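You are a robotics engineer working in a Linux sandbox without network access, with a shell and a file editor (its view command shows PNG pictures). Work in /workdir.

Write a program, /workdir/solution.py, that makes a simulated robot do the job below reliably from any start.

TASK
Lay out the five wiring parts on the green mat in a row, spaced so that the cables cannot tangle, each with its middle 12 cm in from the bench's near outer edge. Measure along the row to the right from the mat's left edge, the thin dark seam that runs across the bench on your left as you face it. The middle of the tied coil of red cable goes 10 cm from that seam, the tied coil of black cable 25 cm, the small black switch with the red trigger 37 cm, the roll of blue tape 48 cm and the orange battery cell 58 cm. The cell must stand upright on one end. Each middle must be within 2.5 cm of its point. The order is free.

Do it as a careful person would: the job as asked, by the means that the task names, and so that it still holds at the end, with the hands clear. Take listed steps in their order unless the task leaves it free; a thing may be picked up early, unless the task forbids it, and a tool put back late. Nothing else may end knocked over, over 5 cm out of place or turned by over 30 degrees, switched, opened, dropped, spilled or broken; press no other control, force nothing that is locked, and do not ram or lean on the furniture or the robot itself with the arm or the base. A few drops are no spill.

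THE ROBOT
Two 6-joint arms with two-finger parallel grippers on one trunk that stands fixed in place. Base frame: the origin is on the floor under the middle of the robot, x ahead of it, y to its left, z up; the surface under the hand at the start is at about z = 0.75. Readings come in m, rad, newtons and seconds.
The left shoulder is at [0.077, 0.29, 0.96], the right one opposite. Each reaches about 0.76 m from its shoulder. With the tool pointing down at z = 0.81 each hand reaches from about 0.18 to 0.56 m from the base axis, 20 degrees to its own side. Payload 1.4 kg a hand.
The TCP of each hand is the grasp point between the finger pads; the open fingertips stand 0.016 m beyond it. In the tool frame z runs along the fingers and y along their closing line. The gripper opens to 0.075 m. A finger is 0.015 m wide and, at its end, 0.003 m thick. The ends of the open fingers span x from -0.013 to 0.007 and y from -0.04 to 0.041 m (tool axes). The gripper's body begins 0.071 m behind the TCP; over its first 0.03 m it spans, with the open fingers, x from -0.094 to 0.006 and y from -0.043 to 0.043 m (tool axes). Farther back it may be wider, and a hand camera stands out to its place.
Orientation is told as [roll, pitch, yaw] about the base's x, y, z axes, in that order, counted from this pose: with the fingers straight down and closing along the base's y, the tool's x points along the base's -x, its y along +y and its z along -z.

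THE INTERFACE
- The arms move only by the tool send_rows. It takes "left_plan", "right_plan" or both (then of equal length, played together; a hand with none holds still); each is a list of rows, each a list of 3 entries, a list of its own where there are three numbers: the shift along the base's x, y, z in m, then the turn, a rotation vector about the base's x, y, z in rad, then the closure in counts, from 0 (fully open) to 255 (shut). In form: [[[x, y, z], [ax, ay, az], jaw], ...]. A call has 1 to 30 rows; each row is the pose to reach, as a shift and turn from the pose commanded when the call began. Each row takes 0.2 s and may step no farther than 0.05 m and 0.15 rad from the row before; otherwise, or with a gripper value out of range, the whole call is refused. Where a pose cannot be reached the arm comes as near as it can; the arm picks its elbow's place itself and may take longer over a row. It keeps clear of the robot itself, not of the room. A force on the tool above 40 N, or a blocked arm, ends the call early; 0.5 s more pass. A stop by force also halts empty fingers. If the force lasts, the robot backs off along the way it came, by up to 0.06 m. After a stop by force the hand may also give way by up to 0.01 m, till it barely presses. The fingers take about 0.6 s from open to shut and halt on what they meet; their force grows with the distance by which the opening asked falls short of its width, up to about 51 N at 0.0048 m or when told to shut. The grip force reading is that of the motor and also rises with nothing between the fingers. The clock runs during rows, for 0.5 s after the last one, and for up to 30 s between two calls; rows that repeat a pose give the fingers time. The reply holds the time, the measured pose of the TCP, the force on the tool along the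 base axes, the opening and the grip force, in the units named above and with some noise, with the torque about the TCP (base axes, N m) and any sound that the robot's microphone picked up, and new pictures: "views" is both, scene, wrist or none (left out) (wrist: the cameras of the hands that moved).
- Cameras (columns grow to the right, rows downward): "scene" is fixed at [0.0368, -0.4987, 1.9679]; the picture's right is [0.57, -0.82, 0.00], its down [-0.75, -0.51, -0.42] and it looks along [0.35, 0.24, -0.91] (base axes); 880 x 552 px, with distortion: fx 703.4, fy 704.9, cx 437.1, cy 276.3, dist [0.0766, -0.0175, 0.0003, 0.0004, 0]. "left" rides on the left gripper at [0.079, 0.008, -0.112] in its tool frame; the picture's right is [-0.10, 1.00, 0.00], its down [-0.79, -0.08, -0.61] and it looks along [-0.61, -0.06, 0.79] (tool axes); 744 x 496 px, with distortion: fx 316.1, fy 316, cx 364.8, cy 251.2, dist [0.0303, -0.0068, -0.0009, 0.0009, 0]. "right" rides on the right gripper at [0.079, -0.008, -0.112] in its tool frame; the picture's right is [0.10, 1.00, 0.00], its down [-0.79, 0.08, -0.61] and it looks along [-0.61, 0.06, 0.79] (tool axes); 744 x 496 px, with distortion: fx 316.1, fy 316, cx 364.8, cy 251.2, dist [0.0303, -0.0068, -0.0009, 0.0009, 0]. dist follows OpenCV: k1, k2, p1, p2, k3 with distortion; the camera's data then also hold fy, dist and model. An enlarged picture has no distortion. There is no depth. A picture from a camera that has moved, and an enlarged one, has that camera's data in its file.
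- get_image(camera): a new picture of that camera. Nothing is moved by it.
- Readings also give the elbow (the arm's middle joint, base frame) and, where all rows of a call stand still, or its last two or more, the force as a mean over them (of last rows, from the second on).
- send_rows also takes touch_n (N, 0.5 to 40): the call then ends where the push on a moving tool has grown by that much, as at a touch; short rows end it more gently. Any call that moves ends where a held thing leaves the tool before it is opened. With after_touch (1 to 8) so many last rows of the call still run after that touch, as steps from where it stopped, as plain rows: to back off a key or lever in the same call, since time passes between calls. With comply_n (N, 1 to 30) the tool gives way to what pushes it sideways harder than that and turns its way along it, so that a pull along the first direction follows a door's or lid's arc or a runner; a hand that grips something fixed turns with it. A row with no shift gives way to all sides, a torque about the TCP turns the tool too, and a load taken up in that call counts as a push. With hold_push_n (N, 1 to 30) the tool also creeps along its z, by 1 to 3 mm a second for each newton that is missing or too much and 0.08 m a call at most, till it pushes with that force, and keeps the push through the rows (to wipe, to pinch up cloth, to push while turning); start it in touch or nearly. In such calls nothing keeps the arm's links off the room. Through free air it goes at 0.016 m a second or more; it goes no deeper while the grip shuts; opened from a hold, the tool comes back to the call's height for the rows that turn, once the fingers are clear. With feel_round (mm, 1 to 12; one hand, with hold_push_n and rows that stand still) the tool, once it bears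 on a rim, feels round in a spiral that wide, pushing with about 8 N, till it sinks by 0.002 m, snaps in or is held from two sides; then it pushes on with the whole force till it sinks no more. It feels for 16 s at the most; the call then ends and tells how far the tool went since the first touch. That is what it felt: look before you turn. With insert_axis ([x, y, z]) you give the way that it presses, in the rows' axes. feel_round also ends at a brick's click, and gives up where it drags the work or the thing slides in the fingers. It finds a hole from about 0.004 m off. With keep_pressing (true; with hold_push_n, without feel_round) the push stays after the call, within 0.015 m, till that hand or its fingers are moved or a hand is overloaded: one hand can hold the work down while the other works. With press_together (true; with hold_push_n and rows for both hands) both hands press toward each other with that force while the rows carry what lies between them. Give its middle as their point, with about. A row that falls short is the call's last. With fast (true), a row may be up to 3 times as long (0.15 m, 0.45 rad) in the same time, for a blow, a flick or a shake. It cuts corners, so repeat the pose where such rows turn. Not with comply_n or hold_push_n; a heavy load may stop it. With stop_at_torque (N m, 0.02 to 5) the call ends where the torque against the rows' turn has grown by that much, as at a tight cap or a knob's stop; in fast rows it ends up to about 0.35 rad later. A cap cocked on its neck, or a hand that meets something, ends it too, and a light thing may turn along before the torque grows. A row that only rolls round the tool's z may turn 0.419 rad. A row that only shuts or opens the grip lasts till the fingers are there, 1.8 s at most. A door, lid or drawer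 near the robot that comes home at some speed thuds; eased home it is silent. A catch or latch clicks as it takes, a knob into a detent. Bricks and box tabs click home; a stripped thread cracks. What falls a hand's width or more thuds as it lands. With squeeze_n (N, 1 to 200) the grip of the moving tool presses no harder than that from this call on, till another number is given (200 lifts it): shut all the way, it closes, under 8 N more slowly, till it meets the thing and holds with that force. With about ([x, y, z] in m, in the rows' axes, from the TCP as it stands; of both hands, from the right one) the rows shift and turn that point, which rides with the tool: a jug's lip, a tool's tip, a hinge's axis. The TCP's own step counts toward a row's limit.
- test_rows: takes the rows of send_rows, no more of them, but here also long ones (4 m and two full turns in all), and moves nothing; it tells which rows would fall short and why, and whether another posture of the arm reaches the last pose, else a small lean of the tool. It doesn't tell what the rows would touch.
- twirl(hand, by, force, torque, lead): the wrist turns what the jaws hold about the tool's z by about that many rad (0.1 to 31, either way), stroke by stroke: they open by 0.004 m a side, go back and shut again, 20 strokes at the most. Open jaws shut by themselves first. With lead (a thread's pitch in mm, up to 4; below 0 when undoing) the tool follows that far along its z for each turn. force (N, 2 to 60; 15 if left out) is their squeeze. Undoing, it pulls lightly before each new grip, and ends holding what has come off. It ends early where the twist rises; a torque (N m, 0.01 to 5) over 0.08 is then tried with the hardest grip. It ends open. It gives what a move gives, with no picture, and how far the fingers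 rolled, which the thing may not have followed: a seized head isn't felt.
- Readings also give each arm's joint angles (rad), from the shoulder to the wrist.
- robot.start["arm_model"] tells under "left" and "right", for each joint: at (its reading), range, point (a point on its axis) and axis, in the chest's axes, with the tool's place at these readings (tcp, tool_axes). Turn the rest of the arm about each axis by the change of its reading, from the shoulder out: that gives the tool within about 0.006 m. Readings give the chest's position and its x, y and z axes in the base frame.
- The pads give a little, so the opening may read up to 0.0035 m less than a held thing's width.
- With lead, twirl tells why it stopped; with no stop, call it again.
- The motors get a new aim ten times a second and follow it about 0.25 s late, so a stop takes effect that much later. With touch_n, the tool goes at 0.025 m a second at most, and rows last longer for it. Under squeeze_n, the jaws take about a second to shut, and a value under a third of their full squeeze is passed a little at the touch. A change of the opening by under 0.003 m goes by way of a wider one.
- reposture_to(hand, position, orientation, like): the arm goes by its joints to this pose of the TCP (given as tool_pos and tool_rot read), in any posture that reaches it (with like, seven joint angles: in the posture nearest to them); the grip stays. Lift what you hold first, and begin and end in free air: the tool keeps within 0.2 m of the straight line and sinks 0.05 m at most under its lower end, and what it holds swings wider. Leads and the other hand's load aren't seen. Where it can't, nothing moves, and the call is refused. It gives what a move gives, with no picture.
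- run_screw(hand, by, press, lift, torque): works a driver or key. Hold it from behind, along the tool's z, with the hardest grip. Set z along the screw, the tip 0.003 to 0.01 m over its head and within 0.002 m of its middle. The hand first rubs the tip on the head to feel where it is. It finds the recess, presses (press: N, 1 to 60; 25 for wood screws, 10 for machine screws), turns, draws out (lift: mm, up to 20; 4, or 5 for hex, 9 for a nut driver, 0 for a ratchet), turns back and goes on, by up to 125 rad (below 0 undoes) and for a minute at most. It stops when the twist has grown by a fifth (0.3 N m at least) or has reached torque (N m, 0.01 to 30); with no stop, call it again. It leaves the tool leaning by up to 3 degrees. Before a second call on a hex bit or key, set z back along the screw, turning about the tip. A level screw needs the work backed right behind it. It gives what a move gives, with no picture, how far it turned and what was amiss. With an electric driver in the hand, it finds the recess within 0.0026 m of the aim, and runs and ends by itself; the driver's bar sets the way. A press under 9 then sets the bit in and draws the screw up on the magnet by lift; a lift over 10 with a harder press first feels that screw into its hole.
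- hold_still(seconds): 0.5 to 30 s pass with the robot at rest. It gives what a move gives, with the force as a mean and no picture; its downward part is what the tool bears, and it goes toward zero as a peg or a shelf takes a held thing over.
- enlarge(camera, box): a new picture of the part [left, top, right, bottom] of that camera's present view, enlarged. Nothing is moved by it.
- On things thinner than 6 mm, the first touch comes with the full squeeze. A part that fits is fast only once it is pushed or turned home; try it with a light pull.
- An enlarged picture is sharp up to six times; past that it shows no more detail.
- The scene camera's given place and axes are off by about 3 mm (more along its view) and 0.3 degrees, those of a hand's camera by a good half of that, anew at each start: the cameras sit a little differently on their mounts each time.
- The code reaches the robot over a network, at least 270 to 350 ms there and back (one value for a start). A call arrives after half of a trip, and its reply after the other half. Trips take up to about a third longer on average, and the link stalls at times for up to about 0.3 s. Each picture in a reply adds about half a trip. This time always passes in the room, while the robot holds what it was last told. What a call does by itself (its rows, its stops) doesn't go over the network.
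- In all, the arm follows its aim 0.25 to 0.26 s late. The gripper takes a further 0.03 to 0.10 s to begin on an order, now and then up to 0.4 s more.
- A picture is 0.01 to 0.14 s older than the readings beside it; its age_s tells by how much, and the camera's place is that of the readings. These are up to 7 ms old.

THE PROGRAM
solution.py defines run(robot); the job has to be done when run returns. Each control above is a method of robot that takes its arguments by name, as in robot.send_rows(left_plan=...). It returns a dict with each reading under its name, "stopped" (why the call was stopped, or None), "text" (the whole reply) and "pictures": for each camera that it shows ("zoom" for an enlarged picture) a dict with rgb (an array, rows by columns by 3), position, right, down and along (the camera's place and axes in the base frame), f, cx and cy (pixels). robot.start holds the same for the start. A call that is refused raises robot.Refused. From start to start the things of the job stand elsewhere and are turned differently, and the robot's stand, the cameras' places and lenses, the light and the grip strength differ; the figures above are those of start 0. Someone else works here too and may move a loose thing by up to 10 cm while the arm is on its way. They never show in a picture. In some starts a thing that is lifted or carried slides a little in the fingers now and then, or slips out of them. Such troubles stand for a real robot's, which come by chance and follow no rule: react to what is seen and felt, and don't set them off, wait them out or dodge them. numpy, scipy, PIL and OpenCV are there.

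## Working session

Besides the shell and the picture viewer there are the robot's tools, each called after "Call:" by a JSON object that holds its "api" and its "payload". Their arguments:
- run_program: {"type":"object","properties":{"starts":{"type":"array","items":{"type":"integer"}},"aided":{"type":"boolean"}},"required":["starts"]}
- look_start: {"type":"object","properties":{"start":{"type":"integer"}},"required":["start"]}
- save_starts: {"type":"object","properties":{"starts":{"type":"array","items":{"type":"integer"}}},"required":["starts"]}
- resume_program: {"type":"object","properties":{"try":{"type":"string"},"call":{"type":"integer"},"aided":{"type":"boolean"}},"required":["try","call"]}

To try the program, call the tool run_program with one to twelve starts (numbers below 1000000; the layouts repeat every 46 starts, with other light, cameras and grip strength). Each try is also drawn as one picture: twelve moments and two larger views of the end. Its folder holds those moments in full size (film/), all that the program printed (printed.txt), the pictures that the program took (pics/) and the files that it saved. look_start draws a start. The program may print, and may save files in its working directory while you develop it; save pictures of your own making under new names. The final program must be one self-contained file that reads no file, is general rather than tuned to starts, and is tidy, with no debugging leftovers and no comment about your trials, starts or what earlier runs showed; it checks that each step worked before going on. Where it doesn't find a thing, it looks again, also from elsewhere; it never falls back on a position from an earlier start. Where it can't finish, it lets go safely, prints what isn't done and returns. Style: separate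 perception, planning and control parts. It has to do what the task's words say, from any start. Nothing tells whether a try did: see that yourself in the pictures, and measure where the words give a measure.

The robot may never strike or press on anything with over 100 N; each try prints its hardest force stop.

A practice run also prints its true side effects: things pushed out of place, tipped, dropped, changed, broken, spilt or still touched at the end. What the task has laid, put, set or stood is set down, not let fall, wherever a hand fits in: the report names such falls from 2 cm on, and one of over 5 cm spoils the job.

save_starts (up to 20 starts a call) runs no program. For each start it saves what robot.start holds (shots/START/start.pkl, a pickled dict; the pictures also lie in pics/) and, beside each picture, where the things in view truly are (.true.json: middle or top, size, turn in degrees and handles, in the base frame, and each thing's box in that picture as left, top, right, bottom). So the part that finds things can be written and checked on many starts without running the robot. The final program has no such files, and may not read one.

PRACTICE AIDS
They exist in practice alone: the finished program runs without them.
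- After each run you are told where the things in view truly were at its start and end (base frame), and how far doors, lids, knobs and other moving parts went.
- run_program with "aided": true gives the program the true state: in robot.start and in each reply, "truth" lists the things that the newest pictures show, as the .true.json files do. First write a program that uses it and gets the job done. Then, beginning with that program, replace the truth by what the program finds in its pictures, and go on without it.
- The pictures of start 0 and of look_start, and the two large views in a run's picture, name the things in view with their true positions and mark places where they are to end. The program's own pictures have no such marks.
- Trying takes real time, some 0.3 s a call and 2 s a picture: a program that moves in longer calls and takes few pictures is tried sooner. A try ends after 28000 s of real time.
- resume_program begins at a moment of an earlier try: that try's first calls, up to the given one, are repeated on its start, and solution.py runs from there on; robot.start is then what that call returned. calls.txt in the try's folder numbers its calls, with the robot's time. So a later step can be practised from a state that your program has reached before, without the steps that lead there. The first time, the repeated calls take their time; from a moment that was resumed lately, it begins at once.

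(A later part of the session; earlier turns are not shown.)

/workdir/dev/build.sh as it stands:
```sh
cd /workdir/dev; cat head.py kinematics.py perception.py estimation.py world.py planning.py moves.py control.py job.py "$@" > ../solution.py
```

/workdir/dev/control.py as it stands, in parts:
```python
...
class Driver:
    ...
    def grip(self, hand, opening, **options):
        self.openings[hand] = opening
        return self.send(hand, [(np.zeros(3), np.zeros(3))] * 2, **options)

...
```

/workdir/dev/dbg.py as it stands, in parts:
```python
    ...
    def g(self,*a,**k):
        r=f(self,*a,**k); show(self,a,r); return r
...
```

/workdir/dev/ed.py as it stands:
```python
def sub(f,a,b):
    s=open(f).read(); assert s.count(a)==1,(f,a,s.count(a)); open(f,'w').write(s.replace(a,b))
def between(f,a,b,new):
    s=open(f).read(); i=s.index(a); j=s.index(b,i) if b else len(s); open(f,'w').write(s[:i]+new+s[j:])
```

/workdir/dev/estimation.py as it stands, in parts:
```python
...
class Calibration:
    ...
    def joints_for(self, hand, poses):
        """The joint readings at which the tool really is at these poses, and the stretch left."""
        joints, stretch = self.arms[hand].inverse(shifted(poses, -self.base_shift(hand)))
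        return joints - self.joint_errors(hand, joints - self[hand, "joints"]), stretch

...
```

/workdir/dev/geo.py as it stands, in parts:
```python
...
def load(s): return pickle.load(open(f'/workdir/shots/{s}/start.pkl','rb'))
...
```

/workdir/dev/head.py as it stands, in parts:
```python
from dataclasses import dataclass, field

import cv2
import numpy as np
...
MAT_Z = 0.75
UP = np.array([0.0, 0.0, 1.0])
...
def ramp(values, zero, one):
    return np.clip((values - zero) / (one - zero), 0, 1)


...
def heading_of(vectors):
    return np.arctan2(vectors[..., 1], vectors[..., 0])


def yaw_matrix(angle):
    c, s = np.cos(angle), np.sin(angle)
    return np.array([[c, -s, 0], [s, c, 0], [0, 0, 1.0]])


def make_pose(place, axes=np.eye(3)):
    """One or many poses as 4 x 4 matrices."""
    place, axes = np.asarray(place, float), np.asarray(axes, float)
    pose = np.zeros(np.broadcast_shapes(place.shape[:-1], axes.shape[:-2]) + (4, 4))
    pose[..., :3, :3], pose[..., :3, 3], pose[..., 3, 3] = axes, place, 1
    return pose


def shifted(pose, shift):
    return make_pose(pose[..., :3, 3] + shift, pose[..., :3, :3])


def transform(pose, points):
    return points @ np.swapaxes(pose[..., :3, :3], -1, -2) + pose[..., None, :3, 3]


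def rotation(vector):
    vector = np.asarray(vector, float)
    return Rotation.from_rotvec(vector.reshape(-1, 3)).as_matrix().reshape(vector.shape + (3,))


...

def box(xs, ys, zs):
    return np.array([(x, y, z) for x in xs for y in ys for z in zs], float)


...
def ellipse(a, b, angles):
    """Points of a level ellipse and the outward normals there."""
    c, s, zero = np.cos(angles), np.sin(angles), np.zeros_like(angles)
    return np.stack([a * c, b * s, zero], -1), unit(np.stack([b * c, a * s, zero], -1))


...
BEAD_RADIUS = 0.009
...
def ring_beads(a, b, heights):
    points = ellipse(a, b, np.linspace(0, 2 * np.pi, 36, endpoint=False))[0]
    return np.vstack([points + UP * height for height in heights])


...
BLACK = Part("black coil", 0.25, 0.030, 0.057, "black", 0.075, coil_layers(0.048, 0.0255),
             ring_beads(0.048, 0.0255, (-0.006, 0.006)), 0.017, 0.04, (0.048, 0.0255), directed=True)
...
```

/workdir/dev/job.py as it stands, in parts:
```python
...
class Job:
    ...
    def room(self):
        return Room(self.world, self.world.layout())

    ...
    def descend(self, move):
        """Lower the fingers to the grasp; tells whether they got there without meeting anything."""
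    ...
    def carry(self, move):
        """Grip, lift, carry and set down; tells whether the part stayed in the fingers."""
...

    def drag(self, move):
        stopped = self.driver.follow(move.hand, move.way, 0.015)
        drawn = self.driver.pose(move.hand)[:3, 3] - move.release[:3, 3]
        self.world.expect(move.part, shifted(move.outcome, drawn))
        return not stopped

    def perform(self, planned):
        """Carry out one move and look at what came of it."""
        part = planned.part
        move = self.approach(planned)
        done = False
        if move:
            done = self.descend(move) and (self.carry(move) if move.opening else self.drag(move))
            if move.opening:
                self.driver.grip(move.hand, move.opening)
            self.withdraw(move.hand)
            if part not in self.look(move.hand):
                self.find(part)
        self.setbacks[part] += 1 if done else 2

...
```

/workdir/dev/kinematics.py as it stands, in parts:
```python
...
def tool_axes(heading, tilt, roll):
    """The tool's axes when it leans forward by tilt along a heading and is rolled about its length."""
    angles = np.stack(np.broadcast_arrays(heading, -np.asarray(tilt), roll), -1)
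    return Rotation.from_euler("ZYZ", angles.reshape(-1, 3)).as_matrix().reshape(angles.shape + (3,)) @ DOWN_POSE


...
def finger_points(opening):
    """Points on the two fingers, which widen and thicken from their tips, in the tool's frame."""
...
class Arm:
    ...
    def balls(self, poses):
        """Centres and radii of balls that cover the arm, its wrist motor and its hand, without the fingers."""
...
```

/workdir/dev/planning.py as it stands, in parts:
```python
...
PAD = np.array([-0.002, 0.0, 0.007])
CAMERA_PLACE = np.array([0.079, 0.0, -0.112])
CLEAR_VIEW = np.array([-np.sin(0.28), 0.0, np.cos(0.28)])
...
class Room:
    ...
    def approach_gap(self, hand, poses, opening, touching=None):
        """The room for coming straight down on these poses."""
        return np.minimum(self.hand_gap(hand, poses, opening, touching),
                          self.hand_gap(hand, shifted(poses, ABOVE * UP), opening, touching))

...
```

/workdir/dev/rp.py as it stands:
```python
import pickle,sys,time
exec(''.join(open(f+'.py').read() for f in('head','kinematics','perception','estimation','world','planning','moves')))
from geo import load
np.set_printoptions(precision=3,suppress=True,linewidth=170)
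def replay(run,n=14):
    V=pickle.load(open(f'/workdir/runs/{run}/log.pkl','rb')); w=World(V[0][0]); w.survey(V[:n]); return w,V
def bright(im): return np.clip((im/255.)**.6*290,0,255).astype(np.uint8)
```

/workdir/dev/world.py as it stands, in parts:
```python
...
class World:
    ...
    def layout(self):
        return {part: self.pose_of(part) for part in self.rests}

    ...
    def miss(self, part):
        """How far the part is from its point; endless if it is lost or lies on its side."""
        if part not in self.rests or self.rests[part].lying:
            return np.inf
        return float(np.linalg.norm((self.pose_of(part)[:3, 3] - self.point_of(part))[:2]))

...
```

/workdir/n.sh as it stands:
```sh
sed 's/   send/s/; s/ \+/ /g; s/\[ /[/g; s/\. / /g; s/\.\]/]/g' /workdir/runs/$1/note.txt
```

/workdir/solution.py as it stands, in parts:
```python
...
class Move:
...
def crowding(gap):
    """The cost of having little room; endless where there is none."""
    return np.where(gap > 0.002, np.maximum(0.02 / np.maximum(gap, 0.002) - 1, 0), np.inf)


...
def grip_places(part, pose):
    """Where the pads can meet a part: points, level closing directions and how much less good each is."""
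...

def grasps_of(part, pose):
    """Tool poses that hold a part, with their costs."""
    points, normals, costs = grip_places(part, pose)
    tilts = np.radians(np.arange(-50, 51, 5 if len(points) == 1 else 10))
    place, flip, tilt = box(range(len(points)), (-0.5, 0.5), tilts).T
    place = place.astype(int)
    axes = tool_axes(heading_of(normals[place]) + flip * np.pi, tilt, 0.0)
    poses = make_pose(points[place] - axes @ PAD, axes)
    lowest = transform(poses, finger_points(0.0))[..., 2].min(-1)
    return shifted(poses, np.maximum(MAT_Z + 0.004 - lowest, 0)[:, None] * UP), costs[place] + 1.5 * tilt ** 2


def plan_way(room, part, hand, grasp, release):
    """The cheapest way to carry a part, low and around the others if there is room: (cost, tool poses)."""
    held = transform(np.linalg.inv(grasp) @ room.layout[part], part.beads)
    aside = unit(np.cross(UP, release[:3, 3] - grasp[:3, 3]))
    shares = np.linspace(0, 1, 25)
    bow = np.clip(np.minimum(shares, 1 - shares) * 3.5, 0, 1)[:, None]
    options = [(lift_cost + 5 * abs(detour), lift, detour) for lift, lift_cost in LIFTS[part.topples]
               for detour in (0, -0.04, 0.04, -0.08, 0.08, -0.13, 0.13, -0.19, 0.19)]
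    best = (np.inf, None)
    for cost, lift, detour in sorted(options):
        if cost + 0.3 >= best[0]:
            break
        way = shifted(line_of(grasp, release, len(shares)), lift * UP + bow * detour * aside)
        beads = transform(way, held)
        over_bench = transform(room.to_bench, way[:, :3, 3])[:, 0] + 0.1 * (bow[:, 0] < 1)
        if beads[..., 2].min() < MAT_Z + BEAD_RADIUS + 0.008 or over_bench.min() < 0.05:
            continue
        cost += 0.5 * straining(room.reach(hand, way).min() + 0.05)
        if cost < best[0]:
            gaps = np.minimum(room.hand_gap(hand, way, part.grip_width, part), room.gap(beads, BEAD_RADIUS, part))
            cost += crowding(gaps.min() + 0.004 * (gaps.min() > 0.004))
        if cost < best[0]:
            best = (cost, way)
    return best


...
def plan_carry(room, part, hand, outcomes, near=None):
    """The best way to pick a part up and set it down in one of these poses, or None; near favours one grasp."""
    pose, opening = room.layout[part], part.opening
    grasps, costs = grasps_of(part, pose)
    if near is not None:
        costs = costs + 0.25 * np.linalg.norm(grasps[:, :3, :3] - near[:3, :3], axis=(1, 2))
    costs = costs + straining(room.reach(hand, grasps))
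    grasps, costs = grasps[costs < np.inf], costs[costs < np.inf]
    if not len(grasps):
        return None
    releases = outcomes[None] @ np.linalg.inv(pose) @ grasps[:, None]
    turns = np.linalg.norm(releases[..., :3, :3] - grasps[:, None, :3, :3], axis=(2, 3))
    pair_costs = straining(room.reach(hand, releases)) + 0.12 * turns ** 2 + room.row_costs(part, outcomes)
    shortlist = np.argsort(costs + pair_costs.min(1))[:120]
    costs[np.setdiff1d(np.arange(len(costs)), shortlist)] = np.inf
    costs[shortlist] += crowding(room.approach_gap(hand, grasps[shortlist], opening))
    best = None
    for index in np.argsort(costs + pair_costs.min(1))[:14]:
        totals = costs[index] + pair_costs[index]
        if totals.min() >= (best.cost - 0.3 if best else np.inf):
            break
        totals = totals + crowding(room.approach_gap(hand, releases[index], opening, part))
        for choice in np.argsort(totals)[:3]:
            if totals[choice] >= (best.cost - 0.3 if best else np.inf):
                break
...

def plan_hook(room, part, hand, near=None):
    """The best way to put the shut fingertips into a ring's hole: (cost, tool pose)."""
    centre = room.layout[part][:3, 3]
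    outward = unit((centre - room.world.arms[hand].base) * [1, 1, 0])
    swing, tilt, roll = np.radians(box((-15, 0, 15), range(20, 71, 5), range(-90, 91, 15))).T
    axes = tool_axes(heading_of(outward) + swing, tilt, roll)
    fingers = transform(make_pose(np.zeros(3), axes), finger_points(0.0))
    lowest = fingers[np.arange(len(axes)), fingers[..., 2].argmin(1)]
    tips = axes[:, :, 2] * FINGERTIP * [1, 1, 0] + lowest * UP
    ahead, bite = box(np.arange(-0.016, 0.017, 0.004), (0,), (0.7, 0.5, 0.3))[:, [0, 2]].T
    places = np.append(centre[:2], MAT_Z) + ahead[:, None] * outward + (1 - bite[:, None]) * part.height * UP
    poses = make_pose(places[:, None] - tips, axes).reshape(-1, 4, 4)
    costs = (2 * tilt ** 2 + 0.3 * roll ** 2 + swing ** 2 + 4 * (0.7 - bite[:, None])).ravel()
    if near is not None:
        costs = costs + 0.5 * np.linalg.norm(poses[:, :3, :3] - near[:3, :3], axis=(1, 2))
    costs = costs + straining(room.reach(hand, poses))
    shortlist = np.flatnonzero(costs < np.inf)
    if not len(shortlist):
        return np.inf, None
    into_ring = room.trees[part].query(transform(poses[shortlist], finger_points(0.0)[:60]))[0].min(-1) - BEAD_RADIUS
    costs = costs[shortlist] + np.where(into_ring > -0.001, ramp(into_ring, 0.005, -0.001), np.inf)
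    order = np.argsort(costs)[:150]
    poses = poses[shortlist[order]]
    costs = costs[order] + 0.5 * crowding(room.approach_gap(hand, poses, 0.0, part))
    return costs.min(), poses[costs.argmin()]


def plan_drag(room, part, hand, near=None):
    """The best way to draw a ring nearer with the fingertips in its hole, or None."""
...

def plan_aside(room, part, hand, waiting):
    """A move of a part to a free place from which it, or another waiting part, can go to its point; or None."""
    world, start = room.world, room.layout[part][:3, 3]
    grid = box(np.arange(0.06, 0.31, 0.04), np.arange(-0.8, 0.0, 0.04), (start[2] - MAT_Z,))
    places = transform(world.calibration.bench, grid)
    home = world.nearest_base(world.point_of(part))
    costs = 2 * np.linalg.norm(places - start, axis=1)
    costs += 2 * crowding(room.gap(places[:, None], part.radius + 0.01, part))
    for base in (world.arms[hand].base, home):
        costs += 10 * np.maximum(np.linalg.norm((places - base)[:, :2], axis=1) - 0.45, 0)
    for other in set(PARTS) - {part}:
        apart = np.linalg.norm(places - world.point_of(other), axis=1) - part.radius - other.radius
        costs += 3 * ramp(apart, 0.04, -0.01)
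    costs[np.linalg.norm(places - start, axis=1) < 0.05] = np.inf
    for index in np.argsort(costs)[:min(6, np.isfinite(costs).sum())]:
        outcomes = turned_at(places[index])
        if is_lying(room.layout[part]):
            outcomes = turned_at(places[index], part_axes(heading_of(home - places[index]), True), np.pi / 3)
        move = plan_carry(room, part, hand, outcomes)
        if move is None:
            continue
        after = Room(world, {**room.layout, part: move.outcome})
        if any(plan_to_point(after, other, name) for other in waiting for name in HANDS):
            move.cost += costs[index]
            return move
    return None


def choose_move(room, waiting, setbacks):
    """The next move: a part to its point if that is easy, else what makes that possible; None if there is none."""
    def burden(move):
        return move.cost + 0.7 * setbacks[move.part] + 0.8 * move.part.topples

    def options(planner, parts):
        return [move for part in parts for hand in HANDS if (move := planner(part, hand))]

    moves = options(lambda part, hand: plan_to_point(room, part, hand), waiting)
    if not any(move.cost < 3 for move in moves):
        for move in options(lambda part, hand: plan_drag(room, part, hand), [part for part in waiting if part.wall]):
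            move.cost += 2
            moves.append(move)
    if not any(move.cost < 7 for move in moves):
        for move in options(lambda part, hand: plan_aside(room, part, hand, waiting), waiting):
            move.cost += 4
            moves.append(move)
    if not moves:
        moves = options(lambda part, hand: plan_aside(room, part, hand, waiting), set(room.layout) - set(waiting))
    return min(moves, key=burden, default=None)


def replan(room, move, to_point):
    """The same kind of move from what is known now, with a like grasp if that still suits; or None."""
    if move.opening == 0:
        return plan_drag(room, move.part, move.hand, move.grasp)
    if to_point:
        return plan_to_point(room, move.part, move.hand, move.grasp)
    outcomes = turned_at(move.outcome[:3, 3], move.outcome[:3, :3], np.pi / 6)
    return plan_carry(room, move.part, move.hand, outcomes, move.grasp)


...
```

```bash
cd /workdir; ls runs/014_start16/film runs/014_start7/film | tr '\n' ' '; sh n.sh 014_start7 | tail -42 | cut -c1-200 | head -30; sh n.sh 014_start16 | grep -B3 -A3 'STOP.*F ex\|STOP.*40' | cut -c1-200 | head -20
```

```text
runs/014_start16/film: 00_0s.png 01_19s.png 02_47s.png 03_65s.png 04_83s.png 05_108s.png 06_132s.png 07_165s.png 08_197s.png 09_237s.png 10_296s.png 11_320s.png  runs/014_start7/film: 00_0s.png 01_19s.png 02_48s.png 03_71s.png 04_89s.png 05_117s.png 06_140s.png 07_177s.png 08_213s.png 09_253s.png 10_314s.png 11_342s.png s l 7 d [51 1 -46] err [-0.1 -1.5 -1.9] deg 0.5 at [0.743 0.051 0.803] F [5.1, -1.7, 1.6] w 0.0152 0.0 
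s l 5 d [0 1 -32] err [-2.6 -0.1 22.1] deg 1.3 at [0.74 0.052 0.794] F [4.6, -1.2, -1.5] w 0.0 28.9 touch_n STOP 2 (left hand): F changed by as much as was asked; the commanded p
DESCEND False [-2.5 -0.2 22.3]
s l 4 d [-0 0 33] err [-0.4 1.2 -3.6] deg 0.3 at [0.74 0.054 0.822] F [15.2, -5.1, -3.6] w 0.0 29.5 
s l 3 d [-24 -2 21] err [1.7 4.1 1.8] deg 0.3 at [0.717 0.056 0.845] F [10.1, -2.8, -1.6] w 0.075 0.1 
 look left bla[744 51]e[-2 6] #31
PERFORMED black coil miss 0.323
CHOSE black coil left open 0.000 cost 10.0 tilt 60 lift 0 grasp [0.739 0.053 0.772] to [0.613 0.099] 0.5s
s l 21 d [-28 -3 -13] err [-0.4 -6.8 18 ] deg 0.9 at [0.689 0.046 0.851] F [-12.5, 5.8, 1.0] w 0.075 0.1 
 look left bla[744 51]e[-2 6] #32
APPROACHED black coil left open 0.000 cost 8.2 tilt 60 lift 0 grasp [0.744 0.055 0.772] to [0.575 0.066]
s l 8 d [56 9 -46] err [0.7 1.5 -0.8] deg 0.8 at [0.745 0.056 0.803] F [-15.9, 5.5, 3.5] w 0.02 0.0 
s l 5 d [-0 -1 -31] err [1.4 -0.3 6.1] deg 0.5 at [0.746 0.055 0.778] F [3.6, -2.6, -0.6] w 0.0 28.4 touch_n STOP 5 (left hand): F changed by as much as was asked; the commanded p
s l 1 d [-1 0 -6] err [1.8 0.2 5.6] deg 0.5 at [0.746 0.056 0.778] F [1.0, -0.4, 0.8] w 0.0 28.1 touch_n 
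s l 1 d [-2 -0 -6] err [2.4 -0.7 5.2] deg 1.1 at [0.747 0.055 0.777] F [-9.5, 4.5, 3.8] w 0.0 28.0 touch_n 
s l 1 d [-2 1 -6] err [1.7 -1.5 5.9] deg 1.0 at [0.746 0.054 0.778] F [-10.4, 4.3, 2.0] w 0.0 28.1 touch_n 
DESCEND True [2.1 -1.2 5.9]
s l 14 d [-179 16 -9] err [-0.7 4.4 -12.3] deg 1.3 at [0.566 0.075 0.759] F [4.5, -1.9, -2.1] w 0.0 28.1 
DRAG True
s l 4 d [-0 0 33] err [-5.4 1.6 -10.7] deg 1.9 at [0.56 0.076 0.782] F [0.7, -0.2, -3.7] w 0.0 28.1 
s l 1 d [5 -2 10] err [-2.5 0.5 -2.3] deg 0.8 at [0.563 0.075 0.789] F [-0.2, 0.8, -1.1] w 0.0 27.8 
s l 4 d [-48 -1 29] err [1.7 -0.5 1.3] deg 0.3 at [0.517 0.074 0.82 ] F [3.8, -2.0, -2.0] w 0.0746 0.1 
 look left bla[850 -81]e[163 -137] #33
PERFORMED black coil miss 0.452
s l 14 d [-114 142 118] err [-2 -3.2 1.4] deg 1.1 at [0.401 0.212 0.942] F [2.5, -1.0, -1.6] w 0.0746 0.1 
 look left red[424 211]e[1 1] swi[423 -53]e[3 0] tap[421 -170]e[3 -1] #34
s l 10 d [221 -204 -48] err [2.5 6.2 11 ] deg 1.1 at [0.626 0.016 0.9 ] F [1.5, -0.2, 0.9] w 0.0746 0.1 
 look left #35
s l 21 d [-429 488 96] err [1.5 -4.2 -7.5] deg 0.3 at [0.201 0.495 0.993] F [4.2, 2.6, 1.2] w 0.0746 0.1 
s r 19 d [467 360 -138] err [-0.1 1.2 7 ] deg 0.7 at [0.67 -0.135 0.876] F [-11.0, -2.7, 1.3] w 0.075 0.0 
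s l 4 d [-48 2 -26] err [4.4 -0.9 24.5] deg 2.3 at [0.707 0.129 0.856] F [-8.7, 1.6, 3.1] w 0.075 0.0 
 look left bla[759 129]e[1 3] #33
APPROACHED black coil left open 0.000 cost 8.7 tilt 60 lift 0 grasp [0.753 0.13 0.772] to [0.652 0.155]
s l 7 d [47 0 -51] err [-13.3 -3.4 7.8] deg 0.1 at [0.74 0.127 0.811] F [-2.3, 0.0, 1.1] w 0.0448 0.1 STOP 7 (left hand): F passed its limit at 40 N (the readings are from 
DESCEND False [-13.3 -3 39.5]
s l 5 d [0 -0 60] err [-2.2 1.7 -14.8] deg 1.5 at [0.738 0.129 0.858] F [-6.9, 0.6, -1.3] w 0.0 29.6 
s l 1 d [2 -1 14] err [-0.1 -0.1 -0.3] deg 0.3 at [0.74 0.127 0.871] F [8.9, -2.3, -2.8] w 0.0 29.5 
```

View /workdir/runs/014_start7/film.png

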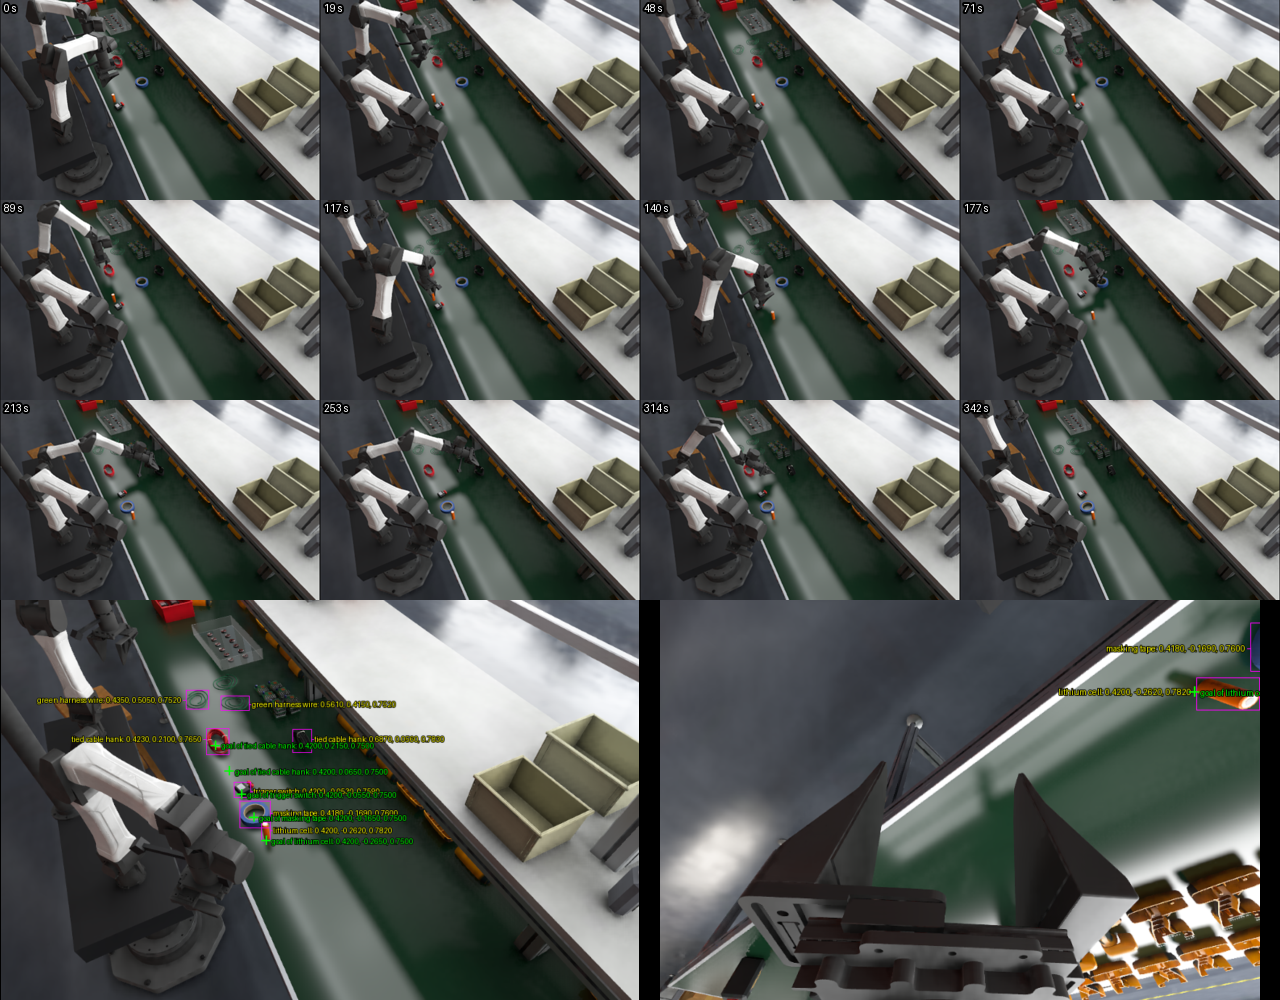

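```bash
cd /workdir; for s in 11 10 17 19; do sh n.sh 014_start$s | grep -A9 'APPROACHED.*open 0.000' | cut -c1-170 | grep -v 'err.*w 0.07'; done | head -40; cd dev; cat > t26.py <<'E'
exec(open('rp.py').read())
w,V=replay('014_start7')
print(w.arms['left'].limits, w.arms['left'].lengths, w.arms['left'].centre_in_tool)
def cands(part,pose,lean,maxt=70):
    ang=np.linspace(0,2*np.pi,72,endpoint=False); pts,nor=ellipse(*part.wall,ang); pts=transform(pose,pts)+0.004*UP; nor=nor@pose[:3,:3].T
    pl,flip,tilt,le=np.array([(a,b,c,d) for a in range(72) for b in (-.5,.5) for c in np.radians(np.arange(-maxt,maxt+1,2.5)) for d in (-lean,lean)]).T
    pl=pl.astype(int); axes=tool_axes(heading_of(nor[pl])+flip*np.pi,tilt,0.)
    axes=rotation(np.cross(UP,nor[pl])*le[:,None])@axes
    poses=make_pose(pts[pl]-axes@PAD,axes)
    low=transform(poses,finger_points(0.03))[...,2].min(-1)
    return shifted(poses,np.maximum(MAT_Z+0.003-low,0)[:,None]*UP),ang[pl],tilt
for c in ([0.746,0.045],[0.758,0.126]):
  for lean in (0,10,20,30,40):
    pose=make_pose([*c,0.765],yaw_matrix(np.pi/2)); P,ang,tilt=cands(BLACK,pose,np.radians(lean))
    j,st=w.calibration.joints_for('left',P); lim=w.arms['left'].limits; tl=np.minimum(j-lim[:,0],lim[:,1]-j).min(-1)
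    ce,ra=w.arms['left'].balls(P); cl=(ce[...,2]-ra).min(-1)-MAT_Z
    st=np.where((tl>0.05)&(cl>0.0),st,-1); i=st.argmax()
    print(c,lean,'stretch %.3f ang %.0f tilt %.0f total %.0f roll %.2f swing %.2f z %.3f'%(st[i],np.degrees(ang[i]),np.degrees(tilt[i]),np.degrees(np.arccos(-P[i,2,2])),j[i,5],j[i,4],P[i,2,3]))
E
python3 t26.py
```

```text
APPROACHED black coil right open 0.000 cost 4.8 tilt 55 lift 0 grasp [0.692 0.004 0.773] to [0.51 0.07]
s r 5 d [1 -3 -40] err [-1.6 -0.1 -1 ] deg 0.8 at [0.691 0.003 0.805] F [-9.8, -4.4, 2.1] w 0.0456 0.0 
s r 5 d [2 1 -31] err [3.4 1.1 7.5] deg 1.1 at [0.696 0.005 0.78 ] F [-5.6, -3.1, 2.6] w 0.0 16.8 touch_n 
s r 1 d [-3 -1 -7] err [3.8 0.5 6.5] deg 1.1 at [0.697 0.004 0.78 ] F [-4.6, -1.6, 2.5] w 0.0 17.1 touch_n 
s r 1 d [-4 -0 -7] err [4 1.4 6.3] deg 1.1 at [0.696 0.005 0.779] F [-0.3, 0.8, 3.9] w 0.0 16.8 touch_n 
s r 1 d [-4 -1 -6] err [3.7 1.9 5.6] deg 1.4 at [0.697 0.006 0.779] F [-1.1, -0.2, 4.4] w 0.0 15.8 touch_n 
DESCEND True [4.3 1.8 6 ]
s r 16 d [-202 70 -10] err [25.2 -5.8 10.2] deg 6.6 at [0.522 0.069 0.782] F [5.3, 0.8, 1.5] w 0.0 16.2 
DRAG True
s r 6 d [-0 -0 60] err [-34.2 -5.6 -49.1] deg 10.1 at [0.486 0.062 0.795] F [2.4, 2.4, -2.7] w 0.0 16.1 
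APPROACHED tape right open 0.000 cost 0.5 tilt 25 lift 0 grasp [0.611 -0.253 0.773] to [0.58 -0.256]
s r 4 d [26 -6 -22] err [1 1.2 0.4] deg 0.2 at [0.612 -0.252 0.806] F [-12.5, -1.3, 0.4] w 0.0 37.7 
s r 6 d [-1 -1 -33] err [3.4 -2 3.5] deg 0.2 at [0.615 -0.255 0.777] F [-0.8, -0.6, 1.4] w 0.0 37.7 touch_n 
s r 1 d [-4 2 -3] err [-1.9 -1.2 -6.1] deg 0.4 at [0.609 -0.254 0.767] F [3.3, 0.2, 1.4] w 0.0 37.9 touch_n 
s r 1 d [2 2 6] err [-2.4 -1.3 -5.3] deg 0.7 at [0.609 -0.253 0.769] F [-11.3, -1.9, 0.8] w 0.0 37.6 touch_n 
s r 1 d [2 0 5] err [-1.2 0.6 -2.2] deg 0.4 at [0.61 -0.252 0.771] F [9.7, 1.1, -2.0] w 0.0 37.8 touch_n 
DESCEND True [-1.1 0.8 -1.9]
s r 6 d [-57 -6 1] err [10.6 0.4 6.2] deg 2.3 at [0.564 -0.258 0.779] F [6.1, 0.2, -0.4] w 0.0 38.6 
DRAG True
s r 5 d [0 0 60] err [-11.8 -1.2 -10.1] deg 2.6 at [0.551 -0.26 0.829] F [0.8, -0.7, -2.1] w 0.0 37.4 
--
APPROACHED black coil right open 0.000 cost 4.7 tilt 45 lift 0 grasp [0.679 -0.061 0.775] to [0.512 -0.032]
s r 5 d [23 -4 -37] err [0.7 -1.4 -0.4] deg 0.1 at [0.68 -0.063 0.807] F [-12.9, -5.9, 1.8] w 0.0316 0.1 
s r 5 d [-1 2 -32] err [-0.3 -1.2 2.3] deg 0.7 at [0.678 -0.062 0.778] F [1.9, 0.5, 0.6] w 0.0 37.0 touch_n 
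s r 1 d [0 1 -3] err [2.4 1.1 1 ] deg 0.7 at [0.681 -0.06 0.776] F [5.7, 2.2, 0.8] w 0.0 36.4 touch_n 
s r 1 d [-2 -1 0] err [2.8 0.6 -0 ] deg 0.8 at [0.682 -0.061 0.776] F [7.2, 3.3, 0.2] w 0.0 37.4 touch_n 
s r 1 d [-3 -1 0] err [1.7 0.4 0.5] deg 0.4 at [0.68 -0.06 0.777] F [8.3, 3.1, -0.1] w 0.0 36.6 touch_n 
DESCEND True [1.7 1 1.8]
s r 14 d [-178 24 -3] err [12.9 -0.5 7 ] deg 2.9 at [0.515 -0.036 0.781] F [4.4, 2.0, 0.2] w 0.0 36.5 
DRAG True
s r 5 d [-0 -0 60] err [-21.9 -6.2 -24.3] deg 5.3 at [0.493 -0.041 0.817] F [0.9, 0.1, -2.5] w 0.0 36.6 
APPROACHED tape right open 0.000 cost 0.5 tilt 20 lift 0 grasp [0.594 -0.158 0.773] to [0.562 -0.166]
s r 4 d [29 -4 -6] err [1.7 -0.7 1.2] deg 0.1 at [0.595 -0.159 0.806] F [5.0, 0.9, 0.1] w 0.0 40.1 
s r 6 d [-2 1 -33] err [2.3 -0.5 0.4] deg 0.2 at [0.595 -0.159 0.774] F [6.0, 1.8, 0.3] w 0.0 40.4 touch_n 
DESCEND True [1.9 -0.7 0.4]
s r 5 d [-58 -15 -1] err [7.6 0.3 -5.5] deg 1.4 at [0.546 -0.172 0.769] F [6.8, 2.0, -1.2] w 0.0 40.3 
DRAG True
s r 5 d [0 -0 50] err [-12.6 -3.1 -11.2] deg 2.8 at [0.533 -0.176 0.807] F [-3.6, -2.8, -1.5] w 0.0 39.6 
s r 3 d [13 4 12] err [-0.7 -0.8 1.8] deg 0.5 at [0.545 -0.173 0.821] F [7.6, 2.4, -2.0] w 0.0 39.9 
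 look right red[371 266]e[-2 5] tap[560 -168]e[-3 5] #20
[[-2.583  3.019]
 [-1.536  2.059]
 [ 0.035  3.054]
 [-1.536  1.536]
 [ 0.035  3.107]
 [-2.059  2.059]] [0.264 0.252 0.074] [-0.044 -0.    -0.166]
[0.746, 0.045] 0 stretch -0.008 ang 355 tilt 53 total 52 roll 0.10 swing 1.71 z 0.772
[0.746, 0.045] 10 stretch -0.002 ang 0 tilt 53 total 53 roll 0.33 swing 1.73 z 0.772
[0.746, 0.045] 20 stretch 0.014 ang 5 tilt 55 total 57 roll 0.56 swing 1.79 z 0.772
[0.746, 0.045] 30 stretch 0.026 ang 10 tilt 55 total 60 roll 0.78 swing 1.85 z 0.774
[0.746, 0.045] 40 stretch 0.038 ang 10 tilt 55 total 64 roll 0.89 swing 1.76 z 0.775
[0.758, 0.126] 0 stretch 0.001 ang 355 tilt 53 total 52 roll 0.02 swing 1.60 z 0.772
[0.758, 0.126] 10 stretch 0.007 ang 5 tilt 53 total 53 roll 0.37 swing 1.78 z 0.772
[0.758, 0.126] 20 stretch 0.023 ang 5 tilt 55 total 57 roll 0.48 swing 1.68 z 0.772
[0.758, 0.126] 30 stretch 0.035 ang 10 tilt 55 total 60 roll 0.70 swing 1.73 z 0.774
[0.758, 0.126] 40 stretch 0.048 ang 15 tilt 55 total 64 roll 0.91 swing 1.80 z 0.775
```

```bash
cd /workdir/dev; grep -h 'STOP' ../runs/014_start7/note.txt | head -1 | cut -c150-; python3 - <<'E'
import pickle
V=pickle.load(open('/workdir/runs/010_start4/log.pkl','rb'))
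print(V[15][0].keys())
E
cat > t26.py <<'E'
exec(open('rp.py').read())
w,V=replay('014_start7')
def cands(part,pose,lean,opening):
    ang=np.linspace(0,2*np.pi,48,endpoint=False); pts,nor=ellipse(*part.wall,ang); pts=transform(pose,pts); nor=nor@pose[:3,:3].T
    pl,flip,tilt,le,up,ah=np.array([(a,b,c,d,u,ah) for a in range(48) for b in (-.5,.5) for c in np.radians(np.arange(-60,61,5)) for d in (-lean,lean) for u in (0,0.003,0.006) for ah in (0,)]).T
    pl=pl.astype(int); axes=tool_axes(heading_of(nor[pl])+flip*np.pi,tilt,0.)
    axes=rotation(np.cross(UP,nor[pl])*le[:,None])@axes
    poses=make_pose(pts[pl]+up[:,None]*UP-axes@PAD,axes)
    return poses,ang[pl],tilt,up,le
for c in ([0.746,0.045],[0.758,0.126],[0.702,0.0]):
  pose=make_pose([*c,0.765],yaw_matrix(np.pi/2)); tree=cKDTree(transform(pose,ring_beads(0.048,0.0255,(-0.006,0,0.006))))
  for lean in (0,12,24,32):
    P,ang,tilt,up,le=cands(BLACK,pose,np.radians(lean),0)
    j,st=w.calibration.joints_for('left',P); lim=w.arms['left'].limits; tl=np.minimum(j-lim[:,0],lim[:,1]-j).min(-1)
    ce,ra=w.arms['left'].balls(P); cl=(ce[...,2]-ra).min(-1)-MAT_Z
    k=(tl>0.05)&(cl>0.0)&(st>0.004)
    if not k.any(): print(c,lean,'none'); continue
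    P,ang,tilt,up,le,st,j=[a[k] for a in (P,ang,tilt,up,le,st,j)]
    for op in (0.04,0.052,0.064):
        f=transform(P,finger_points(op)); g=tree.query(f)[0].min(-1)-0.009; low=f[...,2].min(-1)-MAT_Z
        fc=transform(P,finger_points(0.018)); gc=tree.query(fc)[0].min(-1)-0.009
        sc=np.minimum(g,low); i=sc.argmax()
        print(c,lean,op,'gap %.4f low %.4f closed %.4f stretch %.3f ang %.0f tilt %.0f up %.3f le %.0f roll %.2f z %.3f'%(g[i],low[i],gc[i],st[i],np.degrees(ang[i]),np.degrees(tilt[i]),up[i],np.degrees(le[i]),j[i,5],P[i,2,3]))
E
python3 t26.py
```

```text
ged by as much as was asked; the commanded p
dict_keys(['stopped', 'text', 't', 'left_tool_pos', 'left_tool_rot', 'left_contact_force', 'left_moment', 'left_grip_width', 'left_grasp_force', 'left_joint angles', 'left_elbow', 'right_tool_pos', 'right_tool_rot', 'right_contact_force', 'right_moment', 'right_grip_width', 'right_grasp_force', 'right_joint angles', 'right_elbow', "right joints allow a turn about the tool's z of", 'chest position', 'chest axes', 'truth', 'pictures', 'taken'])
[0.746, 0.045] 0 none
[0.746, 0.045] 12 0.04 gap -0.0018 low 0.0048 closed -0.0062 stretch 0.006 ang 0 tilt 55 up 0.006 le 12 roll 0.35 z 0.773
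[0.746, 0.045] 12 0.052 gap 0.0001 low 0.0035 closed -0.0062 stretch 0.006 ang 0 tilt 55 up 0.006 le 12 roll 0.35 z 0.773
[0.746, 0.045] 12 0.064 gap 0.0022 low 0.0023 closed -0.0062 stretch 0.006 ang 0 tilt 55 up 0.006 le 12 roll 0.35 z 0.773
[0.746, 0.045] 24 0.04 gap 0.0014 low 0.0009 closed -0.0056 stretch 0.016 ang 0 tilt 55 up 0.006 le 24 roll 0.50 z 0.773
[0.746, 0.045] 24 0.052 gap 0.0048 low -0.0015 closed -0.0056 stretch 0.016 ang 0 tilt 55 up 0.006 le 24 roll 0.50 z 0.773
[0.746, 0.045] 24 0.064 gap 0.0076 low -0.0039 closed -0.0056 stretch 0.016 ang 0 tilt 55 up 0.006 le 24 roll 0.50 z 0.773
[0.746, 0.045] 32 0.04 gap 0.0006 low -0.0004 closed -0.0068 stretch 0.005 ang 22 tilt -35 up 0.006 le 32 roll -1.98 z 0.777
[0.746, 0.045] 32 0.052 gap 0.0033 low -0.0035 closed -0.0068 stretch 0.005 ang 22 tilt -35 up 0.006 le 32 roll -1.98 z 0.777
[0.746, 0.045] 32 0.064 gap 0.0049 low -0.0067 closed -0.0068 stretch 0.005 ang 22 tilt -35 up 0.006 le 32 roll -1.98 z 0.777
[0.758, 0.126] 0 0.04 gap -0.0047 low 0.0093 closed -0.0060 stretch 0.008 ang 0 tilt 55 up 0.006 le -0 roll 0.13 z 0.773
[0.758, 0.126] 0 0.052 gap -0.0035 low 0.0093 closed -0.0060 stretch 0.008 ang 0 tilt 55 up 0.006 le -0 roll 0.13 z 0.773
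[0.758, 0.126] 0 0.064 gap -0.0022 low 0.0093 closed -0.0060 stretch 0.008 ang 0 tilt 55 up 0.006 le -0 roll 0.13 z 0.773
[0.758, 0.126] 12 0.04 gap -0.0008 low 0.0048 closed -0.0052 stretch 0.014 ang 7 tilt 55 up 0.006 le 12 roll 0.45 z 0.773
[0.758, 0.126] 12 0.052 gap 0.0007 low 0.0035 closed -0.0052 stretch 0.014 ang 7 tilt 55 up 0.006 le 12 roll 0.45 z 0.773
[0.758, 0.126] 12 0.064 gap 0.0022 low 0.0023 closed -0.0062 stretch 0.015 ang 0 tilt 55 up 0.006 le 12 roll 0.28 z 0.773
[0.758, 0.126] 24 0.04 gap 0.0014 low 0.0009 closed -0.0056 stretch 0.020 ang 0 tilt 55 up 0.006 le 24 roll 0.42 z 0.773
[0.758, 0.126] 24 0.052 gap 0.0048 low -0.0015 closed -0.0056 stretch 0.020 ang 0 tilt 55 up 0.006 le 24 roll 0.42 z 0.773
[0.758, 0.126] 24 0.064 gap 0.0076 low -0.0039 closed -0.0056 stretch 0.020 ang 0 tilt 55 up 0.006 le 24 roll 0.42 z 0.773
[0.758, 0.126] 32 0.04 gap -0.0001 low -0.0001 closed -0.0053 stretch 0.005 ang 30 tilt -20 up 0.006 le 32 roll -1.96 z 0.777
[0.758, 0.126] 32 0.052 gap 0.0015 low -0.0033 closed -0.0053 stretch 0.005 ang 30 tilt -20 up 0.006 le 32 roll -1.96 z 0.777
[0.758, 0.126] 32 0.064 gap 0.0036 low -0.0065 closed -0.0053 stretch 0.005 ang 30 tilt -20 up 0.006 le 32 roll -1.96 z 0.777
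[0.702, 0.0] 0 0.04 gap -0.0044 low 0.0091 closed -0.0067 stretch 0.009 ang 352 tilt 50 up 0.006 le -0 roll 0.11 z 0.774
[0.702, 0.0] 0 0.052 gap -0.0035 low 0.0093 closed -0.0060 stretch 0.017 ang 0 tilt 55 up 0.006 le -0 roll 0.28 z 0.773
[0.702, 0.0] 0 0.064 gap -0.0022 low 0.0093 closed -0.0060 stretch 0.017 ang 0 tilt 55 up 0.006 le -0 roll 0.28 z 0.773
[0.702, 0.0] 12 0.04 gap -0.0001 low 0.0048 closed -0.0029 stretch 0.005 ang 142 tilt 55 up 0.006 le 12 roll -0.46 z 0.773
[0.702, 0.0] 12 0.052 gap 0.0016 low 0.0033 closed -0.0060 stretch 0.017 ang 0 tilt 50 up 0.006 le 12 roll 0.42 z 0.774
[0.702, 0.0] 12 0.064 gap 0.0022 low 0.0023 closed -0.0062 stretch 0.031 ang 0 tilt 55 up 0.006 le 12 roll 0.41 z 0.773
[0.702, 0.0] 24 0.04 gap 0.0014 low 0.0009 closed -0.0056 stretch 0.043 ang 0 tilt 55 up 0.006 le 24 roll 0.55 z 0.773
[0.702, 0.0] 24 0.052 gap 0.0048 low -0.0015 closed -0.0056 stretch 0.043 ang 0 tilt 55 up 0.006 le 24 roll 0.55 z 0.773
[0.702, 0.0] 24 0.064 gap 0.0076 low -0.0039 closed -0.0056 stretch 0.043 ang 0 tilt 55 up 0.006 le 24 roll 0.55 z 0.773
[0.702, 0.0] 32 0.04 gap 0.0049 low 0.0004 closed -0.0055 stretch 0.004 ang 82 tilt -10 up 0.006 le 32 roll 1.85 z 0.777
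[0.702, 0.0] 32 0.052 gap 0.0005 low -0.0028 closed -0.0060 stretch 0.009 ang 22 tilt -10 up 0.006 le 32 roll -1.97 z 0.777
[0.702, 0.0] 32 0.064 gap 0.0030 low -0.0059 closed -0.0060 stretch 0.009 ang 22 tilt -10 up 0.006 le 32 roll -1.97 z 0.777
```

```bash
cd /workdir/dev; cp moves.py moves_hook.bak; cp job.py job_hook.bak; cat pl4.py; cat pl.py; cat fake.py | head -40
```

```text
from pl import *
def simulate(w,log=None):
    sb=dict.fromkeys(PARTS,0); out=[]
    for k in range(14):
        waiting=[p for p in PARTS if w.miss(p)>.011]
        if not waiting: return out
        m=choose_move(Room(w,w.layout()),waiting,sb)
        if m is None: return out+['STUCK']
        room=Room(w,w.layout()); side=1 if m.hand=='left' else -1; park=make_pose([0.2, side * 0.5, 1.0], tool_axes(side * 0.8, 0.0, 0.0)); g=room.travel(m.hand,park,room.hover(m.hand,m.grasp))[0]
        w.expect(m.part,m.outcome); w.map_clutter([]); sb[m.part]+=1
        out.append('%s%s:%s%.1f'%(m.part.name[:2],'~' if m.opening==0 else '>' if w.miss(m.part)>.011 else '',m.hand[0],m.cost)+('' if g>.02 else '(g%d)'%(g*1000)))
    return out+['LOOP']
if __name__=='__main__':
  for s in range(20):
    t=time.time(); print(s,*simulate(world_of(s)),'%.0fs'%(time.time()-t),flush=True)
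import pickle,sys,time
exec(''.join(open(f+'.py').read() for f in('head','kinematics','perception','estimation','world','planning','moves')))
from geo import load
np.set_printoptions(precision=3,suppress=True,linewidth=170)
LAY=pickle.load(open('lay.pkl','rb')); NM=dict(red=RED,black=BLACK,switch=SWITCH,tape=TAPE,cell=CELL)
def world_of(s):
    w=World(load(s)); ex,sy,T=LAY[s]; w.calibration['bench'][:]=ex,sy,0
    for n,p in NM.items(): w.rests[p]=Rest(w.calibration.add_spot(T[n][0]),T[n][1],False)
    w.bare_votes[:]=1; bx=(REAR_XS>.365)[:,None]&(REAR_YS>max(-.2,T['black'][0][1]-sy+.1))[None]; w.bare_votes[bx]=0; w.map_clutter([]); return w
def desc(m):
    z=m.grasp[:3,2]; return '%s c%.1f tilt%.0f lift%.0f'%(m.hand[0],m.cost,np.degrees(np.arccos(min(-z[2],1))),(m.way[0][2,3]-m.grasp[2,3])*1000)
if __name__=='__main__':
  for s in range(20):
    w=world_of(s); room=Room(w,w.layout()); t=time.time(); out=[]
    for p in PARTS:
        ms=[m for m in (plan_carry(room,p,h,w.point_of(p)) for h in HANDS) if m]
        out.append(p.name[:3]+':'+(desc(min(ms,key=lambda m:m.cost)) if ms else '-'))
    print(s,' | '.join(out),'%.1fs'%(time.time()-t))
import sys,pickle,numpy as np,os
sys.path.insert(0,'/workdir'); os.chdir('/tmp')
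import solution as S
class R:
    class Refused(Exception): pass
    def __init__(s,n):
        s.start=pickle.load(open(f'/workdir/shots/{n}/start.pkl','rb')); s.r=dict(s.start); s.w=S.World(s.start)
    def send_rows(s,left_plan=None,right_plan=None,**k):
        h='left' if left_plan else 'right'; rows=left_plan or right_plan; P=S.read_pose(s.r,h); prev=P
        assert len(rows)<=30
        for d,w,j in rows:
            Q=S.make_pose(P[:3,3]+d,S.rotation(w)@P[:3,:3]); a,b=S.pose_step(prev,Q); assert np.linalg.norm(a)<=.05 and np.linalg.norm(b)<=.15,(a,b); prev=Q
        q,st=s.w.arms[h].inverse(Q); s.r=dict(s.r); s.r[h+'_tool_pos']=Q[:3,3]; s.r[h+'_tool_rot']=S.Rotation.from_matrix(Q[:3,:3]@S.DOWN_POSE).as_euler('xyz'); s.r[h+'_joint angles']=np.insert(q,2,0)
        return s.r
    def get_image(s,camera): return s.r
if __name__=='__main__':
    open('note.txt','w'); S.run(R(0)); print(open('note.txt').read())
```

```bash
cd /workdir/dev; python3 - <<'E'
from ed import *
between('moves.py','def grasps_of(part, pose):','def plan_way(','''def grasps_of(part, pose, leaning):
    """Tool poses that hold a part, with their costs. Leaning ones reach farther, but hold a ring's wall less deeply."""
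    points, normals, costs = grip_places(part, pose)
    tilts = range(-55, 56, 5) if leaning else range(-50, 51, 5 if len(points) == 1 else 10)
    place, flip, tilt, lean = box(range(len(points)), (-90, 90), tilts, LEANS if leaning else (0,)).T
    place, (flip, tilt, lean) = place.astype(int), np.radians([flip, tilt, lean])
    points, normals, costs = points[place], normals[place], costs[place] + 1.5 * tilt ** 2
    axes = rotation(np.cross(UP, normals) * lean[:, None]) @ tool_axes(heading_of(normals) + flip, tilt, 0.0)
    poses = make_pose(points + 0.005 * leaning * UP - axes @ PAD, axes)
    lowest = transform(poses, finger_points(LEANING_OPENING * leaning))[..., 2].min(-1) - MAT_Z
    rise = np.maximum((0.001 if leaning else 0.004) - lowest, 0)
    if leaning:
        depth = part.height - lowest - rise - np.abs(np.sin(lean)) * (LEANING_OPENING + part.grip_width) / 2
        costs = costs + np.where(depth > 0.008, 1.5 + 3 * ramp(depth, 0.018, 0.008), np.inf)
    return shifted(poses, rise[:, None] * UP), costs


''')
sub('moves.py','''    """The best way to pick a part up and set it down in one of these poses, or None; near favours one grasp."""
    pose, opening = room.layout[part], part.opening
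    grasps, costs = grasps_of(part, pose)
''','''    """The best way to pick a part up and set it down in one of these poses, or None; near favours one grasp."""
    moves = [search_carries(room, part, hand, outcomes, near, leaning=False)]
    if part.wall and (moves[0] is None or moves[0].cost > 4):
        moves.append(search_carries(room, part, hand, outcomes, near, leaning=True))
    return min(filter(None, moves), key=lambda move: move.cost, default=None)


def search_carries(room, part, hand, outcomes, near, leaning):
    """Go through grasps and outcomes, the most promising first, till no better pair can come."""
    pose, opening = room.layout[part], LEANING_OPENING if leaning else part.opening
    grasps, costs = grasps_of(part, pose, leaning)
''')
sub('moves.py','''    costs[shortlist] += crowding(room.approach_gap(hand, grasps[shortlist], opening))
''','''    own_gaps = room.trees[part].query(transform(grasps[shortlist], finger_points(opening)))[0].min(-1) - BEAD_RADIUS
    costs[shortlist] += crowding(room.approach_gap(hand, grasps[shortlist], opening, part))
    costs[shortlist] += crowding(own_gaps + 0.002) / 2
''')
between('moves.py','def plan_hook(','def plan_aside(','')
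sub('moves.py','''    if not any(move.cost < 3 for move in moves):
        for move in options(lambda part, hand: plan_drag(room, part, hand), [part for part in waiting if part.wall]):
            move.cost += 2
            moves.append(move)
''','')
sub('moves.py','''    if move.opening == 0:
        return plan_drag(room, move.part, move.hand, move.grasp)
''','')
sub('head.py','''def box(xs, ys, zs):
    return np.array([(x, y, z) for x in xs for y in ys for z in zs], float)''','''def box(*ranges):
    """All combinations of the given values, one to a row."""
    return np.array(list(product(*ranges)), float)''')
sub('head.py','''from dataclasses import dataclass, field
''','''from dataclasses import dataclass, field
from itertools import product
''')
sub('planning.py','''CAMERA_PLACE =''','''LEANS, LEANING_OPENING = (-22, -16, -9, 0, 9, 16, 22), 0.054
CAMERA_PLACE =''')
between('job.py','    def drag(self, move):','    def perform(','')
sub('job.py','''            done = self.descend(move) and (self.carry(move) if move.opening else self.drag(move))
            if move.opening:
                self.driver.grip(move.hand, move.opening)
''','''            done = self.descend(move) and self.carry(move)
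            self.driver.grip(move.hand, move.opening)
''')
sub('pl4.py',"'~' if m.opening==0 else '>' if w.miss(m.part)>.011 else ''","'~'*(m.opening==LEANING_OPENING)+'>'*(w.miss(m.part)>.011)")
E
grep -n "field" estimation.py | head -3; timeout 570 python3 pl4.py
```

```text
0 sw:r0.3 re:l0.4 ta:r0.6 bl:r1.4 ce:r1.5 7s
1 sw:r0.2 re:l0.4 ce:r0.7 ta:r1.9 bl~:l6.6 3s
2 sw:r0.2 re:l0.4 ta:r0.7 bl:r2.1 ce:r1.7 5s
3 sw:r0.4 re:l0.4 ce:r0.0 ta:r1.3(g19) bl~:l3.7 4s
4 sw:r0.3 re:l0.4 ce:r0.0 ta:r1.1(g19) bl~:l3.6 4s
5 sw:r0.2 re:l0.5 ta:r0.7 ce:r0.8 bl~:l3.5 8s
6 sw:r0.2 re:l0.4 ta:r0.6 bl:l1.4 ce:r1.7 7s
7 re:l0.4 ce:r0.5 sw:r0.1 ta:r1.3 STUCK 24s
8 sw:r0.2 re:l0.4 ce:r0.4 ta:r1.3 bl~:l2.9 4s
9 re:l0.4 ce:r0.0 sw:r0.6 ta:r1.3 bl~:l4.6 3s
10 re:l0.4 sw:r3.1 ta:r1.0 ce:r0.0 bl~:r3.9 10s
11 sw:r0.2 re:l0.4 ta:r0.6 ce:r1.5 bl~:r5.5 5s
12 sw:r0.5 re:l0.6 ce:r0.0 ta:r1.0 bl~:r5.1 4s
13 sw:l0.3 re:l0.4 ta:r0.7 ce:r0.2 bl~:l3.0 6s
14 sw:r0.3 re:l0.4 ta:r0.6 ce:r0.7 bl:l0.7 5s
15 re:l0.4 sw:r0.7 ce:r0.0 ta:r1.0 bl~:r6.6 3s
16 sw:r0.3 re:l0.4 ce:r1.1 ta~:r3.7 bl~:l15.9 4s
17 re:l0.4 ce:r0.0 bl:r0.7 sw:r1.0 ta~:r6.4 7s
18 sw:r0.2 ta:r0.7 ce:r0.8 re:l0.8 bl~:r3.0 4s
19 re:l0.4 bl:l1.2 sw:r2.9 ce:r0.0 ta:r1.1 3s
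```

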